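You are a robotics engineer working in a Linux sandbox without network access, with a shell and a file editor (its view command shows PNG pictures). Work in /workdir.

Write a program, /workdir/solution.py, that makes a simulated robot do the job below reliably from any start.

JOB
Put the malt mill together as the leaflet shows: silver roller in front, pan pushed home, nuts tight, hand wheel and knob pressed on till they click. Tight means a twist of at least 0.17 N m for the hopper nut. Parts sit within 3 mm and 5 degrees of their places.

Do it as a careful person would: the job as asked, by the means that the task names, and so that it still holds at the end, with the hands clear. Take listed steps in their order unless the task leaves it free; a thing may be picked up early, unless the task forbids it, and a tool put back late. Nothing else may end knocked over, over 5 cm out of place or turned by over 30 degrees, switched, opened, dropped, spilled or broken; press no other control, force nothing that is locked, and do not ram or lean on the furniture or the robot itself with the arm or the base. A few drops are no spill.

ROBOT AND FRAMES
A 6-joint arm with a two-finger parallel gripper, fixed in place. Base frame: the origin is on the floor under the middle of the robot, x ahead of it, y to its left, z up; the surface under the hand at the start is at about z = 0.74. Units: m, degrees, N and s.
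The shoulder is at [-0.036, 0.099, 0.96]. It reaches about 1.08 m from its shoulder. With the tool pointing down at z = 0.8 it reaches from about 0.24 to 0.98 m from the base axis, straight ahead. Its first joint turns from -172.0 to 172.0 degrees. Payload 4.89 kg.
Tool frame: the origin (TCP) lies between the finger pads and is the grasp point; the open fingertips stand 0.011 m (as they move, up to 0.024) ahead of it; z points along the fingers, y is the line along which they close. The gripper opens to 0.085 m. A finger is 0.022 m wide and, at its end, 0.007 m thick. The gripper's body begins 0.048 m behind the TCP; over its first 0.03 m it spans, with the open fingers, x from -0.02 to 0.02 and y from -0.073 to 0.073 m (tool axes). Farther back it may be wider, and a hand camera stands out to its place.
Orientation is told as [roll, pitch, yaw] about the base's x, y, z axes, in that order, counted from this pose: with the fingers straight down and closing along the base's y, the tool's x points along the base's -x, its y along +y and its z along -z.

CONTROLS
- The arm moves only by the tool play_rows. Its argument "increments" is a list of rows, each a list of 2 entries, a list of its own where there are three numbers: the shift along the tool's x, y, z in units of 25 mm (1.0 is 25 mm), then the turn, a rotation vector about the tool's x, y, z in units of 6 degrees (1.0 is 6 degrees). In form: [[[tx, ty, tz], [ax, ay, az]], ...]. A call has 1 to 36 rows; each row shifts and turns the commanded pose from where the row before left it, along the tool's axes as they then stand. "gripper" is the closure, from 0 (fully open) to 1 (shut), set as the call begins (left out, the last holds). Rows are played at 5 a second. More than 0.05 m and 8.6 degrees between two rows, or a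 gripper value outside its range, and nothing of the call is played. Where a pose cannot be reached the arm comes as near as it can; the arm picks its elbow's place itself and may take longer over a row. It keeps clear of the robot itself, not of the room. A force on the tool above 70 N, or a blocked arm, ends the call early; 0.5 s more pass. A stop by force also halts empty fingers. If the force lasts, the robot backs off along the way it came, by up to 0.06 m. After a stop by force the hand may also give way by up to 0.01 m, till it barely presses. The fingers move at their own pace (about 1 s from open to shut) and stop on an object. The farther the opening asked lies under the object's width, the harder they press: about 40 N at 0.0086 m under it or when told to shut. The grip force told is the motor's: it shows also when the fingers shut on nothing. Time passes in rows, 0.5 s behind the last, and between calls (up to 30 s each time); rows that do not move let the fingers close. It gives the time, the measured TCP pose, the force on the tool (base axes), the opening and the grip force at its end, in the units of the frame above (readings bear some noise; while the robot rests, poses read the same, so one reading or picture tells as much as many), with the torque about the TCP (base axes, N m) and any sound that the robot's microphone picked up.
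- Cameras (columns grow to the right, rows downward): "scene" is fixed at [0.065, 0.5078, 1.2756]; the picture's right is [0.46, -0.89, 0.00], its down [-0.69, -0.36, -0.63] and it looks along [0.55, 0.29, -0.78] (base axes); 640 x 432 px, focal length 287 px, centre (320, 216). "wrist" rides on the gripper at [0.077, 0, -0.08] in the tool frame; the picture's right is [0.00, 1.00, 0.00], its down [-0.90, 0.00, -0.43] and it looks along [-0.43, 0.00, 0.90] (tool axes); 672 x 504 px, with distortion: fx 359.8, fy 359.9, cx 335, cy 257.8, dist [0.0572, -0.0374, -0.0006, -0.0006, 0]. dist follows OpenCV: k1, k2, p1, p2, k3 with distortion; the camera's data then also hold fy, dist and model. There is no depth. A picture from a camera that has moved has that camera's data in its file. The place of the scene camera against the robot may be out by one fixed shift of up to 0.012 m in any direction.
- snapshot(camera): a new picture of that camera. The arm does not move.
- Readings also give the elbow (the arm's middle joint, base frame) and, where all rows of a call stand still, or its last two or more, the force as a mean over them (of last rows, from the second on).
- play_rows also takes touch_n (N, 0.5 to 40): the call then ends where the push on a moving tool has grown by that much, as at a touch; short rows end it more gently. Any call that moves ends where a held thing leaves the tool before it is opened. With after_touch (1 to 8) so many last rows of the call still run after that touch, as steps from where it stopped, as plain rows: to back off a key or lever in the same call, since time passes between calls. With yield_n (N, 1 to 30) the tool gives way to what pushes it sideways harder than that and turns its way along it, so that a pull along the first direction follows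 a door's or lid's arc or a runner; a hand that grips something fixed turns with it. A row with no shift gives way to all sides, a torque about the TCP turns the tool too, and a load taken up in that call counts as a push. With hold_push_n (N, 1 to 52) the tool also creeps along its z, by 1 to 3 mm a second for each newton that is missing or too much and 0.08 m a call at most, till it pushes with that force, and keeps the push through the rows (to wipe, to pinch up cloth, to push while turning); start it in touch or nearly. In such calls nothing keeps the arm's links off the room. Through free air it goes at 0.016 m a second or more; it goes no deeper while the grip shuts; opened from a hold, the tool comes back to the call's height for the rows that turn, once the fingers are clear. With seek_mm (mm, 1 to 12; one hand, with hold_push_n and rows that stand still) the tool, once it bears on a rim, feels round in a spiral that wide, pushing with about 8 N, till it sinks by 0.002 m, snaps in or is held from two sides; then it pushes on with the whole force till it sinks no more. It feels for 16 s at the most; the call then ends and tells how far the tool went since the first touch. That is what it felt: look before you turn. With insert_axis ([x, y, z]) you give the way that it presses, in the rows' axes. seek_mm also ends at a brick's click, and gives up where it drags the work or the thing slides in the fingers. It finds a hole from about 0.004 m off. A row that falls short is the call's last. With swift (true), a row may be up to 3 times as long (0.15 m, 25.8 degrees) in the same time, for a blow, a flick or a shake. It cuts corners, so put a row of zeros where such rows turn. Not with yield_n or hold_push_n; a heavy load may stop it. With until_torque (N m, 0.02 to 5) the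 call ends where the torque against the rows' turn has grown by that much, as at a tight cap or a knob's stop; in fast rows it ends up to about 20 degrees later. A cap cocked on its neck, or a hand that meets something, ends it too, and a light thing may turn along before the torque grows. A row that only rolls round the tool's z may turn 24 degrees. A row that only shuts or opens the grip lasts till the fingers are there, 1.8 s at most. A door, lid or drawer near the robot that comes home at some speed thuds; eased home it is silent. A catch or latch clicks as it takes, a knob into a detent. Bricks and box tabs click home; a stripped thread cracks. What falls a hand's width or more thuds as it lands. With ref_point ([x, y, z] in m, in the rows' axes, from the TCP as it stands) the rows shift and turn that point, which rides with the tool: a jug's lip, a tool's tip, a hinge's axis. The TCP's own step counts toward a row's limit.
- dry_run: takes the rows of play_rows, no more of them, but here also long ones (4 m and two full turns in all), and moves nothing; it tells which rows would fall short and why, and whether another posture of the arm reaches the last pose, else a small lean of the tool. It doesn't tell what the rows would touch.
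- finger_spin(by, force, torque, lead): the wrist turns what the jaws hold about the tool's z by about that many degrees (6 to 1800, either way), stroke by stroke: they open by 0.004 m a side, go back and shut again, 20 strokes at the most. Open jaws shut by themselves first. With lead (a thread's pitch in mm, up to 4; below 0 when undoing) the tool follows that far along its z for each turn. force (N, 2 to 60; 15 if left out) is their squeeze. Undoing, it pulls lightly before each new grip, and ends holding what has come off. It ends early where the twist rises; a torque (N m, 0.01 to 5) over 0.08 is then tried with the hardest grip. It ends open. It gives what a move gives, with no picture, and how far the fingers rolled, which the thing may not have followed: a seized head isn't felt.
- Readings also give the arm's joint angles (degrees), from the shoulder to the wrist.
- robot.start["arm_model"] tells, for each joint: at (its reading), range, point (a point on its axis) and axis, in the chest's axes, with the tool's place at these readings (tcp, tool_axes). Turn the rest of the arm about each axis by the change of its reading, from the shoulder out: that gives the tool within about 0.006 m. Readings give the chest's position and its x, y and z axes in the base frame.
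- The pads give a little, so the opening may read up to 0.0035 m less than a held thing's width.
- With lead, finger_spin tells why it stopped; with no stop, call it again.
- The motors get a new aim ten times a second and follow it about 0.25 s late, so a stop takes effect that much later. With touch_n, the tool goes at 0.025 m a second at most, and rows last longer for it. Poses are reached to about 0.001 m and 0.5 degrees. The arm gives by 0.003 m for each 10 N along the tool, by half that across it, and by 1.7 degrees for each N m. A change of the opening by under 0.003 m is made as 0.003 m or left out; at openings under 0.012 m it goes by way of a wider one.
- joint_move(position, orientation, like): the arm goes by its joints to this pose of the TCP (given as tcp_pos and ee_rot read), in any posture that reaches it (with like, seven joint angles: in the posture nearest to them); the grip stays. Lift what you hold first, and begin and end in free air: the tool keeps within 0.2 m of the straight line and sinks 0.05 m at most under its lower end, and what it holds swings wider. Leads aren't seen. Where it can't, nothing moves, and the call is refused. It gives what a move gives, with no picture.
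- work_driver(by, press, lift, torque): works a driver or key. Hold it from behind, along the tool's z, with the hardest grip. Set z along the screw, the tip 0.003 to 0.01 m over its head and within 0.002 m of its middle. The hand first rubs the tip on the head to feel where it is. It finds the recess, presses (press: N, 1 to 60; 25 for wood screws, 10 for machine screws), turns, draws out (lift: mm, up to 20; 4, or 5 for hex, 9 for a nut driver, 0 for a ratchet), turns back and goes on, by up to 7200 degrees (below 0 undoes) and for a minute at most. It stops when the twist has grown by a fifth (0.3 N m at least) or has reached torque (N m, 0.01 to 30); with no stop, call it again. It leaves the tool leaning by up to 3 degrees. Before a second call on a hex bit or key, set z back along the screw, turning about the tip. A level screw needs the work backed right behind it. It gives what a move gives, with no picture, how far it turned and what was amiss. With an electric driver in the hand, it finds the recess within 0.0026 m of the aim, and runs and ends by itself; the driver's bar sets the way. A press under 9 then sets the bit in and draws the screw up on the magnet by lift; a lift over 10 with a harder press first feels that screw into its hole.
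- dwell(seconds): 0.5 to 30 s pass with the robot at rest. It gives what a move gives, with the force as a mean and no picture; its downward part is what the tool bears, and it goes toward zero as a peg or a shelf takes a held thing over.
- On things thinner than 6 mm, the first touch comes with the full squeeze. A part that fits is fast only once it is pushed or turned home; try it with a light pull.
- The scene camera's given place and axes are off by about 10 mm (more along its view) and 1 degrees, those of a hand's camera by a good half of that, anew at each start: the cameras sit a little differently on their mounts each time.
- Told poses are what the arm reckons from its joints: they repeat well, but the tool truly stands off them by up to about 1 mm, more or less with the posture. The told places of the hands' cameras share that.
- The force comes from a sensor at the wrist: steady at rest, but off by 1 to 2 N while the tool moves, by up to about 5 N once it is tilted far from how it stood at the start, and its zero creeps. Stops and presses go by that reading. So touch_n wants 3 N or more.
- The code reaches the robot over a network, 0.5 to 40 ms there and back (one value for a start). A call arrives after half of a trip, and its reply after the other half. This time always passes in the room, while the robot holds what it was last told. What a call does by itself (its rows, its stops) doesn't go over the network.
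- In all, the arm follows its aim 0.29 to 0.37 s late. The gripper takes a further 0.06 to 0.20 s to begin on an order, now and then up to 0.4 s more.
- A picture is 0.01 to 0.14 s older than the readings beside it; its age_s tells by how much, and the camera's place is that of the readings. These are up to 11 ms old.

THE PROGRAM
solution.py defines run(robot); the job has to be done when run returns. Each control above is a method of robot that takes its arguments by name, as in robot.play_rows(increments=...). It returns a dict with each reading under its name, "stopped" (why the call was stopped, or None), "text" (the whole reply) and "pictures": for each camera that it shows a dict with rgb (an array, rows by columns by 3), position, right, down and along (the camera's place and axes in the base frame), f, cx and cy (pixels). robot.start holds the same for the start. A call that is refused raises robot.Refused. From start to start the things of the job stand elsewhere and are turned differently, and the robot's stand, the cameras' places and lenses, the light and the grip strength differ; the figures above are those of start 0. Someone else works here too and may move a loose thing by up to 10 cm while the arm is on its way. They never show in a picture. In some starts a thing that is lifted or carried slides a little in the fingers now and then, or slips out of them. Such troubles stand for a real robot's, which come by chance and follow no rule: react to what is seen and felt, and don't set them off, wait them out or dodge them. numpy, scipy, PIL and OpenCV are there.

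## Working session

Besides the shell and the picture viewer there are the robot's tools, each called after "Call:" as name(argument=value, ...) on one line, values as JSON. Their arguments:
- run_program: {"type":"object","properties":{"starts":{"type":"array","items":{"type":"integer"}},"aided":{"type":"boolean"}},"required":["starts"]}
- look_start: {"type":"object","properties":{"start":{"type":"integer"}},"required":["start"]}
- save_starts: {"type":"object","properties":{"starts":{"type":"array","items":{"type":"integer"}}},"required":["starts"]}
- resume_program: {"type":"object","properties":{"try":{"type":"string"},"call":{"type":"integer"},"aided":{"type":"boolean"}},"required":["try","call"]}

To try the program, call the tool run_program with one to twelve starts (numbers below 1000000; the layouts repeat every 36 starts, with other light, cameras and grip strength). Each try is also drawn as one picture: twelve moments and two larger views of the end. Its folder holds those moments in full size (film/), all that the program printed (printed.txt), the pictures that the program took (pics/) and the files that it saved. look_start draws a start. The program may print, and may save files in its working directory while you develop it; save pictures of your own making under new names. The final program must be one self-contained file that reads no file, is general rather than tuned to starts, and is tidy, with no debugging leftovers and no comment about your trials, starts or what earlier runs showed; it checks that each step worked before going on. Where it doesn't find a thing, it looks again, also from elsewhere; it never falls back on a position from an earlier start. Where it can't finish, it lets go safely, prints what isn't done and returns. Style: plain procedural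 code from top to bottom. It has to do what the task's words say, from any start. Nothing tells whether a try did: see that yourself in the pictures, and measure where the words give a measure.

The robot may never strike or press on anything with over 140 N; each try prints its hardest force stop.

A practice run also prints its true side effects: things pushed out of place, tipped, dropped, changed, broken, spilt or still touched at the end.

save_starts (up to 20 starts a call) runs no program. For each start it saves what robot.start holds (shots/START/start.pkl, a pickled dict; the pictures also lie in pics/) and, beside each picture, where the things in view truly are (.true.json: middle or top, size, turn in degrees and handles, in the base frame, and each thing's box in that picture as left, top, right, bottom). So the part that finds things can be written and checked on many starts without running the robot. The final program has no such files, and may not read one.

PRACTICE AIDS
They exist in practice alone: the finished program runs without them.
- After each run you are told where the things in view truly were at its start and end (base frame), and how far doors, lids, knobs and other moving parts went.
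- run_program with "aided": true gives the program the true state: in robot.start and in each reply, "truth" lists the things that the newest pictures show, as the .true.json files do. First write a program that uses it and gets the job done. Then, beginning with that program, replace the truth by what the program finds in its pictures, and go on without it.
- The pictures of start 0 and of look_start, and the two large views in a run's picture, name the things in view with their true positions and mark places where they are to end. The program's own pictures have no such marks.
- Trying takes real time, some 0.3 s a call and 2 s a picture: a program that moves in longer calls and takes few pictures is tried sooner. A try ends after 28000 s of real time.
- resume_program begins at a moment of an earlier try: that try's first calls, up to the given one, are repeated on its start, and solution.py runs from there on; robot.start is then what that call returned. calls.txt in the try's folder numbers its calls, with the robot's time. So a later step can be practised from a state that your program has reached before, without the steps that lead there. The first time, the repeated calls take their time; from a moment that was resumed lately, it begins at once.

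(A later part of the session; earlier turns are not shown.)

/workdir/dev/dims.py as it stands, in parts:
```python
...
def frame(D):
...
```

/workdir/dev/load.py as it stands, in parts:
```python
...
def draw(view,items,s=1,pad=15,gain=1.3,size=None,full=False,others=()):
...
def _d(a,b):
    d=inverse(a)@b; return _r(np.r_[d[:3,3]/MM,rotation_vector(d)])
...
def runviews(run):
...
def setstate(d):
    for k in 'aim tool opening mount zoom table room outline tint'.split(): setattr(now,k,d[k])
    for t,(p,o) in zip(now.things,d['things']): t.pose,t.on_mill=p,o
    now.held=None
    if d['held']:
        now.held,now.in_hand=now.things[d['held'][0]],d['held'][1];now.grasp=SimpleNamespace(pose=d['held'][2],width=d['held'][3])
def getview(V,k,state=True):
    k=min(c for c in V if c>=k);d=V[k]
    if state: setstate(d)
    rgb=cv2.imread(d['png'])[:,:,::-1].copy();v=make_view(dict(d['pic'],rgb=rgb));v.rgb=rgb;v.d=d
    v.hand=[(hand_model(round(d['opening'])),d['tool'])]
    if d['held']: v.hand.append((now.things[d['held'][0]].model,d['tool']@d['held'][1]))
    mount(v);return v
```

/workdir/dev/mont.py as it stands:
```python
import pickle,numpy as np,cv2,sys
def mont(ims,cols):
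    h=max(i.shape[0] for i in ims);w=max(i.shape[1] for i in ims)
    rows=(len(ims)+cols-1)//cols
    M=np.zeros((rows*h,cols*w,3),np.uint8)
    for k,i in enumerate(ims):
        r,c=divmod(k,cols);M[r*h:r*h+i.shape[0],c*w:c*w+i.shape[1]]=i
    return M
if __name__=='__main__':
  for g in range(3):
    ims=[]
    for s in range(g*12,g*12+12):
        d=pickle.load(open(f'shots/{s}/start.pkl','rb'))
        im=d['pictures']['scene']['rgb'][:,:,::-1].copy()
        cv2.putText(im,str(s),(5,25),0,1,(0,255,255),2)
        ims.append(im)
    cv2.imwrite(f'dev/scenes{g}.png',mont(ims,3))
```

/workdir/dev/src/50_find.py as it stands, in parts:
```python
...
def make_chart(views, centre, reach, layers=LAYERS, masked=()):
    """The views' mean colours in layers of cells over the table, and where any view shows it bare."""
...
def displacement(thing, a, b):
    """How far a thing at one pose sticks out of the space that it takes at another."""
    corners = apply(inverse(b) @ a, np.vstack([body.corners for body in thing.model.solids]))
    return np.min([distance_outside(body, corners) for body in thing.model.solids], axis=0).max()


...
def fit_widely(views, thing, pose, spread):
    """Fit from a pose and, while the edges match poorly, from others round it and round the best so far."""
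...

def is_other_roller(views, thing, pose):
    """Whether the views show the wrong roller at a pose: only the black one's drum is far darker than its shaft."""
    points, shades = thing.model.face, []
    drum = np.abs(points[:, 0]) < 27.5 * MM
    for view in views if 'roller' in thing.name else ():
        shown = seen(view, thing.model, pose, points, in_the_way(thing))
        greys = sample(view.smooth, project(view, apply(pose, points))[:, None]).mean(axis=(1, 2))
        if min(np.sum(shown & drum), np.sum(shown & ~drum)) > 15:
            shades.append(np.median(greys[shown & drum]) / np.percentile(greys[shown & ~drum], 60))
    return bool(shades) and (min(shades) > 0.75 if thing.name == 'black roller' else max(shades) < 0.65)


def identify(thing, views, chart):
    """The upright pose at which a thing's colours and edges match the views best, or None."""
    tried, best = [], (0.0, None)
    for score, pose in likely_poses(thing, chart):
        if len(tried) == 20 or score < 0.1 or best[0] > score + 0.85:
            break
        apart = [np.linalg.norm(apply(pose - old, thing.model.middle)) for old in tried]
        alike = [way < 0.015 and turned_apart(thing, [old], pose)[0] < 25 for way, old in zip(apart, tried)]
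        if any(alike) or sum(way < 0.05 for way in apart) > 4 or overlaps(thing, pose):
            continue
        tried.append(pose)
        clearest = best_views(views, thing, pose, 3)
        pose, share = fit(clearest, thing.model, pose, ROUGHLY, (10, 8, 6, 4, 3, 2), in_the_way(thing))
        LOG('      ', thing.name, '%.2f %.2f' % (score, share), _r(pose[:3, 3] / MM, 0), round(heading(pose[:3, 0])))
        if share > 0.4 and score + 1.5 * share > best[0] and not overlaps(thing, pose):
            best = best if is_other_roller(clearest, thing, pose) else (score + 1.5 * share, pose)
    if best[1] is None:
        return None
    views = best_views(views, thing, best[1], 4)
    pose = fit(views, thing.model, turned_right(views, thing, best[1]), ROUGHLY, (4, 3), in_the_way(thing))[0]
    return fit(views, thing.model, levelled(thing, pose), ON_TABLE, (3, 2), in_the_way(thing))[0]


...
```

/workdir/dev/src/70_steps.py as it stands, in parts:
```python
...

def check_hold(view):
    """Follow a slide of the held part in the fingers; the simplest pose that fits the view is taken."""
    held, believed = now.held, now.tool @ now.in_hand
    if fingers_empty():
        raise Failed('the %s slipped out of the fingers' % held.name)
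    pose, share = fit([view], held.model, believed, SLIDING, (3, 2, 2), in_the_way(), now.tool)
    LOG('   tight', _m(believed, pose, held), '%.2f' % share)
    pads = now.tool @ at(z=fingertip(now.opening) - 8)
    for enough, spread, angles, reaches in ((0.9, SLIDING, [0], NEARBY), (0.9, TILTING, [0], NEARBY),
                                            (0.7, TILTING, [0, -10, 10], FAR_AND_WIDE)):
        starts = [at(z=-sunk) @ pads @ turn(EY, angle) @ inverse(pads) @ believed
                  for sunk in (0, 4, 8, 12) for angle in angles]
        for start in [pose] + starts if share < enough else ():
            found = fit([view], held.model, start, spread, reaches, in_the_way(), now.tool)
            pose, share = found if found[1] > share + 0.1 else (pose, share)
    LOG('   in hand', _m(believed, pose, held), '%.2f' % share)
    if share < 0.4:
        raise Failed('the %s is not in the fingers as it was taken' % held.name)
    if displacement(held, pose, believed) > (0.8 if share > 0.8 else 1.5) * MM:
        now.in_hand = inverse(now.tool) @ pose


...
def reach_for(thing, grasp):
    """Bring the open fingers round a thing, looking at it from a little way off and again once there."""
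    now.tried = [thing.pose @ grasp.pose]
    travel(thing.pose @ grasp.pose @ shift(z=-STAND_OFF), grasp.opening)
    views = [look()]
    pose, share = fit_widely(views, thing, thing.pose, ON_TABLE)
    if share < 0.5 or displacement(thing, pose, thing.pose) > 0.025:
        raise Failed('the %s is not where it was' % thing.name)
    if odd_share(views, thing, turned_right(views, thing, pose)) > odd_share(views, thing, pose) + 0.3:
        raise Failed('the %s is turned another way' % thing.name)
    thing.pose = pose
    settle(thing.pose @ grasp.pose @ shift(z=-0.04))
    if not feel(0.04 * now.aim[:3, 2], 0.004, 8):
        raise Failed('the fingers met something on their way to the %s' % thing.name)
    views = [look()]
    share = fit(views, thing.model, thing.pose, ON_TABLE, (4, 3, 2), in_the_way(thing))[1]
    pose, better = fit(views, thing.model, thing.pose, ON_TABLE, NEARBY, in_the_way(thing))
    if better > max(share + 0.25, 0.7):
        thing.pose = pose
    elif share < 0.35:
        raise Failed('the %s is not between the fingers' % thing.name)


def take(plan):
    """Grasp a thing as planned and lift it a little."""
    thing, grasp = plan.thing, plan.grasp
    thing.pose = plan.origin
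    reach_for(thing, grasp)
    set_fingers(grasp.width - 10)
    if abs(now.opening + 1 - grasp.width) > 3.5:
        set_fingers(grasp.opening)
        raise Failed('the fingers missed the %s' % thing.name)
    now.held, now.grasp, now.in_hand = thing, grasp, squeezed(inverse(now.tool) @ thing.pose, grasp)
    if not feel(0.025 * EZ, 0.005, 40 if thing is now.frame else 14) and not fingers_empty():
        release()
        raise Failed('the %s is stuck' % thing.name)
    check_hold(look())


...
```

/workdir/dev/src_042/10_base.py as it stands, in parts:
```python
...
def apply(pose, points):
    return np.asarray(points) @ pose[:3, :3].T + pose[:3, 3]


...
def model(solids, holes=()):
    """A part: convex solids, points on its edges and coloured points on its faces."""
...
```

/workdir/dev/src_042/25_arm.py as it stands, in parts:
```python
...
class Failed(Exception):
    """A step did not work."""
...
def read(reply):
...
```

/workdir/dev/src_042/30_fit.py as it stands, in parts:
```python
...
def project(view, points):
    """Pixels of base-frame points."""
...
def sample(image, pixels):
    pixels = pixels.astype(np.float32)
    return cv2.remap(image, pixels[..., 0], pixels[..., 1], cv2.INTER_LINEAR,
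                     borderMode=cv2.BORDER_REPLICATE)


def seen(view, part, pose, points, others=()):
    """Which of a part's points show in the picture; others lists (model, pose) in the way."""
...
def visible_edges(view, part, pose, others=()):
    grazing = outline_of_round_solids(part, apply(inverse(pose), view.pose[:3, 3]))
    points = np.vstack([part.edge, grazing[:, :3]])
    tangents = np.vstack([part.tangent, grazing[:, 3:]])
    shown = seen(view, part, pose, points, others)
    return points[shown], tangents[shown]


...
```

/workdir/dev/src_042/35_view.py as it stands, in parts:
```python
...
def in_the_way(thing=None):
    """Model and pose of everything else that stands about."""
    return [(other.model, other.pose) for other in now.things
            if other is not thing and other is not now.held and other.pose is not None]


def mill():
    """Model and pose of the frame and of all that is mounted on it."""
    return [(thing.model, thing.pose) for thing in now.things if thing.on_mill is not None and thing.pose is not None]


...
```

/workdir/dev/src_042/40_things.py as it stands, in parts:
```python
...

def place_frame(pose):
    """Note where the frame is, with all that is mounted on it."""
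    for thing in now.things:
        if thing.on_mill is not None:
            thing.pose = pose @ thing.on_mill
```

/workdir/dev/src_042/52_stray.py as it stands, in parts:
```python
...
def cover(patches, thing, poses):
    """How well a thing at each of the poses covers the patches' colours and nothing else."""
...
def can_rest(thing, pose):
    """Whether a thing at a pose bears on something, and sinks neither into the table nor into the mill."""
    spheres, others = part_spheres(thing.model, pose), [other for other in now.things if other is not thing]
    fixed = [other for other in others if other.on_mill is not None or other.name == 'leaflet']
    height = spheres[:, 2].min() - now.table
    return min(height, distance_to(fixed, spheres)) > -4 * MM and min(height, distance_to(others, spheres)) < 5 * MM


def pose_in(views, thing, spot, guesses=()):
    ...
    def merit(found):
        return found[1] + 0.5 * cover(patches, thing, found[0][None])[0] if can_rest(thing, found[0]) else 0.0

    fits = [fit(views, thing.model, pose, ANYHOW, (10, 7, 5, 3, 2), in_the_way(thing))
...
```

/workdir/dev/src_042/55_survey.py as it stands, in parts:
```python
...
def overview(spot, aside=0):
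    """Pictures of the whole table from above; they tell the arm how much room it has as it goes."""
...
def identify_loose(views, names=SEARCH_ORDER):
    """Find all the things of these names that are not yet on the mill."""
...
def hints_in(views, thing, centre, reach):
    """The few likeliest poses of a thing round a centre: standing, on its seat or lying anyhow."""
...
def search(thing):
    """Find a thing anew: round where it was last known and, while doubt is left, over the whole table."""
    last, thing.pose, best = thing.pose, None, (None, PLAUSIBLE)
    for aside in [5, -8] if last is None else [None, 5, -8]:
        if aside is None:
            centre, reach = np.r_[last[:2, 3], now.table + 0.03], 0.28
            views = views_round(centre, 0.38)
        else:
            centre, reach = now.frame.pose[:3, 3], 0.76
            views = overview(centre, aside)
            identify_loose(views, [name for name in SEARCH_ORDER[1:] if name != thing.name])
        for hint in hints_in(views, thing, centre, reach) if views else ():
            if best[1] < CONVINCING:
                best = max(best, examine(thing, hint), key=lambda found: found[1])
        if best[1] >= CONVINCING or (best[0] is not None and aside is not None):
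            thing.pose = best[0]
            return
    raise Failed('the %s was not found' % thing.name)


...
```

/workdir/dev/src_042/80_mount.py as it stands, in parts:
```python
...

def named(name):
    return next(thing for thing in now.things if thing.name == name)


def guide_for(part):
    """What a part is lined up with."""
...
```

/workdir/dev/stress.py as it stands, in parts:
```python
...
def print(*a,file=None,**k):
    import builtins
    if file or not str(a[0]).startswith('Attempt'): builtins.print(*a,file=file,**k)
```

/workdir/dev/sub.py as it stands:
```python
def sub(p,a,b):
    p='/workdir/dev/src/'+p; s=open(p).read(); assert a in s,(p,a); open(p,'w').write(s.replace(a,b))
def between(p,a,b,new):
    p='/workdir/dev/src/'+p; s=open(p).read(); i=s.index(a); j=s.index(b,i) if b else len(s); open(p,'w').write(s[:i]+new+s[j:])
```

```bash
cd /workdir && cat > /tmp/a.py <<'EOF'
exec(open('/workdir/dev/load.py').read())
V=runviews('043_start2016/')
setstate(V[195+1]);t=named('black roller');pose=V[196]['things'][2][0]
print(pose)
ims=[]
for k in 183,185,187:
    v=getview(V,k,False);print(k,len(visible_edges(v,t.model,pose,in_the_way(t))[0]),len(visible_edges(v,t.model,pose)[0]))
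    ims.append(draw(v,[(t.model,pose)],full=True,s=0.9,others=in_the_way(t)))
cv2.imwrite('/workdir/dev/v.png',mont(ims,3))
for k in range(165,182,2):
    v=getview(V,k,False);print(k,len(visible_edges(v,t.model,pose,in_the_way(t))[0]),len(visible_edges(v,t.model,pose)[0]))
EOF
python3 /tmp/a.py
```

```text
[[-0.668  0.744  0.     0.99 ]
 [-0.744 -0.668  0.     0.524]
 [ 0.    -0.     1.     0.739]
 [ 0.     0.     0.     1.   ]]
183 0 319
185 0 341
187 14 319
165 0 95
167 0 324
169 76 321
171 0 334
173 0 0
175 0 0
177 0 0
179 0 0
181 0 0
```

View /workdir/dev/v.png

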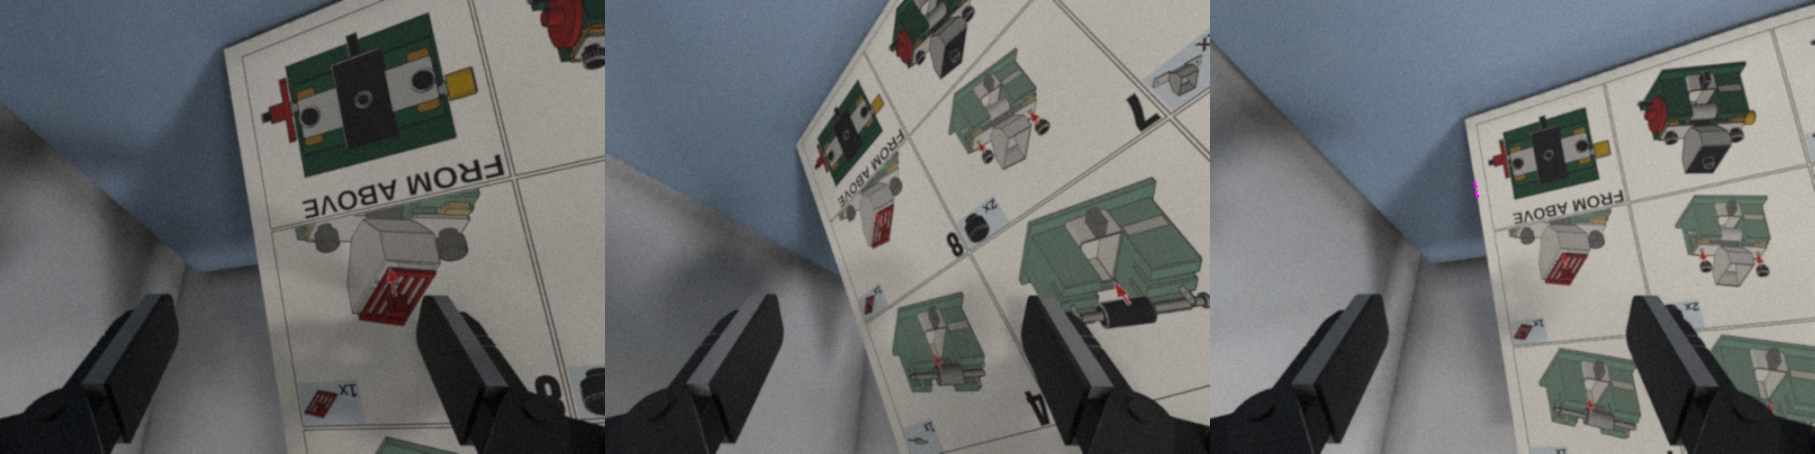

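```bash
cd /workdir && python3 - <<'EOF'
exec(open('dev/sub.py').read())
between('50_find.py','def is_other_roller','def identify(','''def is_other_roller(views, thing, pose):
    """Whether the wrong roller lies at a pose on the table: only the black one's drum is darker than its shaft."""
    if 'roller' not in thing.name or apply(pose, thing.model.middle)[2] > now.table + 0.04:
        return False
    points, shades = thing.model.face, []
    drum = np.abs(points[:, 0]) < 27.5 * MM
    for view in views:
        shown = seen(view, thing.model, pose, points, in_the_way(thing))
        greys = sample(view.smooth, project(view, apply(pose, points))[:, None]).mean(axis=(1, 2))
        if min(np.sum(shown & drum), np.sum(shown & ~drum)) > 15:
            shades.append(np.median(greys[shown & drum]) / np.percentile(greys[shown & ~drum], 60))
    return bool(shades) and (min(shades) > 0.75 if thing.name == 'black roller' else max(shades) < 0.65)


''')
sub('52_stray.py','''        return found[1] + 0.5 * cover(patches, thing, found[0][None])[0] if can_rest(thing, found[0]) else 0.0
''','''        pose, share = found
        if not can_rest(thing, pose) or is_other_roller(views, thing, pose):
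            return 0.0
        shown = sum(len(visible_edges(view, thing.model, pose, in_the_way(thing))[0]) for view in views)
        return share * min(shown / 50, 1) + 0.5 * cover(patches, thing, pose[None])[0]
''')
sub('55_survey.py','''            views = overview(centre, aside)
            identify_loose(''','''            views, leaflet = overview(centre, aside), named('leaflet')
            if leaflet.pose is not None:
                leaflet.pose = fit_widely(views, leaflet, leaflet.pose, ON_TABLE)[0]
            identify_loose(''')
sub('80_mount.py','''def named(name):
    return next(thing for thing in now.things if thing.name == name)


''','')
sub('40_things.py','''def place_frame(pose):''','''def named(name):
    return next(thing for thing in now.things if thing.name == name)


def place_frame(pose):''')
sub('70_steps.py','''def check_hold(view):''','''def too_faint(share, least):
    """Whether too few edges match; after failed attempts, a dull picture is given more trust."""
    return share < least * 0.93 ** len(now.mishaps)


def check_hold(view):''')
sub('70_steps.py','''    if share < 0.4:
        raise Failed('the %s is not in the fingers''','''    if too_faint(share, 0.4):
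        raise Failed('the %s is not in the fingers''')
sub('70_steps.py','''    if share < 0.5 or displacement(thing, pose, thing.pose) > 0.025:
''','''    strayed = displacement(thing, pose, thing.pose)
    if strayed > 0.025 or too_faint(share, 0.5 if strayed > 3 * MM else 0.35):
''')
sub('70_steps.py','''    elif share < 0.35:''','''    elif too_faint(share, 0.35):''')
sub('70_steps.py','''    if abs(now.opening + 1 - grasp.width) > 3.5:''','''    if abs(now.opening - grasp.width) > 4.5:''')
EOF
cat > /tmp/a.py <<'EOF'
exec(open('/workdir/dev/load.py').read())
VERB=True
V=runviews('043_start2016/')
for k in 105,147:
    v=getview(V,k);t=named('black roller');p,s=fit_widely([v],t,t.pose,ON_TABLE);print(k,s,displacement(t,p,t.pose),is_other_roller([v],t,p))
setstate(V[135]);views=[getview(V,k,False) for k in V if 122<k<=139];print(len(views))
chart=make_chart(views,now.frame.pose[:3,3],0.76,masked=mill())
named('black roller').pose=None
print(identify(named('silver roller'),views,chart)[:3,3])
V=runviews('043_start2014/')
for a,b in (105,121),(123,139):
    setstate(V[b]);views=[getview(V,k,False) for k in V if a<=k<=b]
    l=named('leaflet');p,s=fit_widely(views,l,l.pose,ON_TABLE);print(_d(l.pose,p),s);l.pose=p
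    t=named('black roller');h=hints_in(views,t,now.frame.pose[:3,3],0.76)
    print([apply(x,t.model.middle) for x in h])
EOF
time python3 /tmp/a.py | grep -v "odd\|   black roller 0"
```

```text
105 0.4626865671641791 0.000585616167598315 False
147 0.30288461538461536 0.012381721385388577 True
9
       silver roller 0.63 0.49 [587.0, 429.0, 743.0] -71
       silver roller 0.60 0.31 [622.0, 436.0, 740.0] 75
       silver roller 0.60 0.54 [665.0, 455.0, 745.0] 109
       silver roller 0.59 0.29 [602.0, 428.0, 739.0] -16
       silver roller 0.57 0.26 [599.0, 435.0, 741.0] 57
       silver roller 0.55 0.41 [594.0, 410.0, 739.0] 109
       silver roller 0.54 0.23 [652.0, 461.0, 739.0] -139
[0.587 0.429 0.746]
[-0.8, 34.6, 1.6, -0.1, -0.0, -5.4] 0.8643776824034335
      stray black roller [749.0, 705.0, 750.0] 0.73
      poses black roller [0.78, 0.0, 0.0, 0.0, 0.0] 0.76 [64.0, 279.0, 15.0] share 0.65 tilt 7
      poses black roller [0.31, 0.29, 0.28, 0.26, 0.25] 0.32 [-8.0, -20.0, 127.0] share 0.27 tilt 136
      poses black roller [0.49, 0.49, 0.45, 0.45, 0.43] 0.48 [53.0, 229.0, 71.0] share 0.36 tilt 99
[array([0.744, 0.718, 0.755])]
[-1.0, 36.9, 0.4, -0.0, 0.1, -5.1] 0.8304794520547946
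      stray black roller [745.0, 701.0, 750.0] 0.55
      poses black roller [0.79, 0.78, 0.76, 0.76, 0.63] 0.83 [63.0, 280.0, 15.0] share 0.61 tilt 45
      poses black roller [0.0, 0.0, 0.0, 0.0, 0.0] 0.00 [-11.0, 20.0, 74.0] share 0.38 tilt 2
      poses black roller [0.77, 0.77, 0.76, 0.71, 0.7] 0.80 [83.0, 273.0, 17.0] share 0.63 tilt 31
[array([0.745, 0.719, 0.755]), array([0.755, 0.701, 0.757])]
real	0m39.787s
user	0m47.801s
sys	0m0.455s
```

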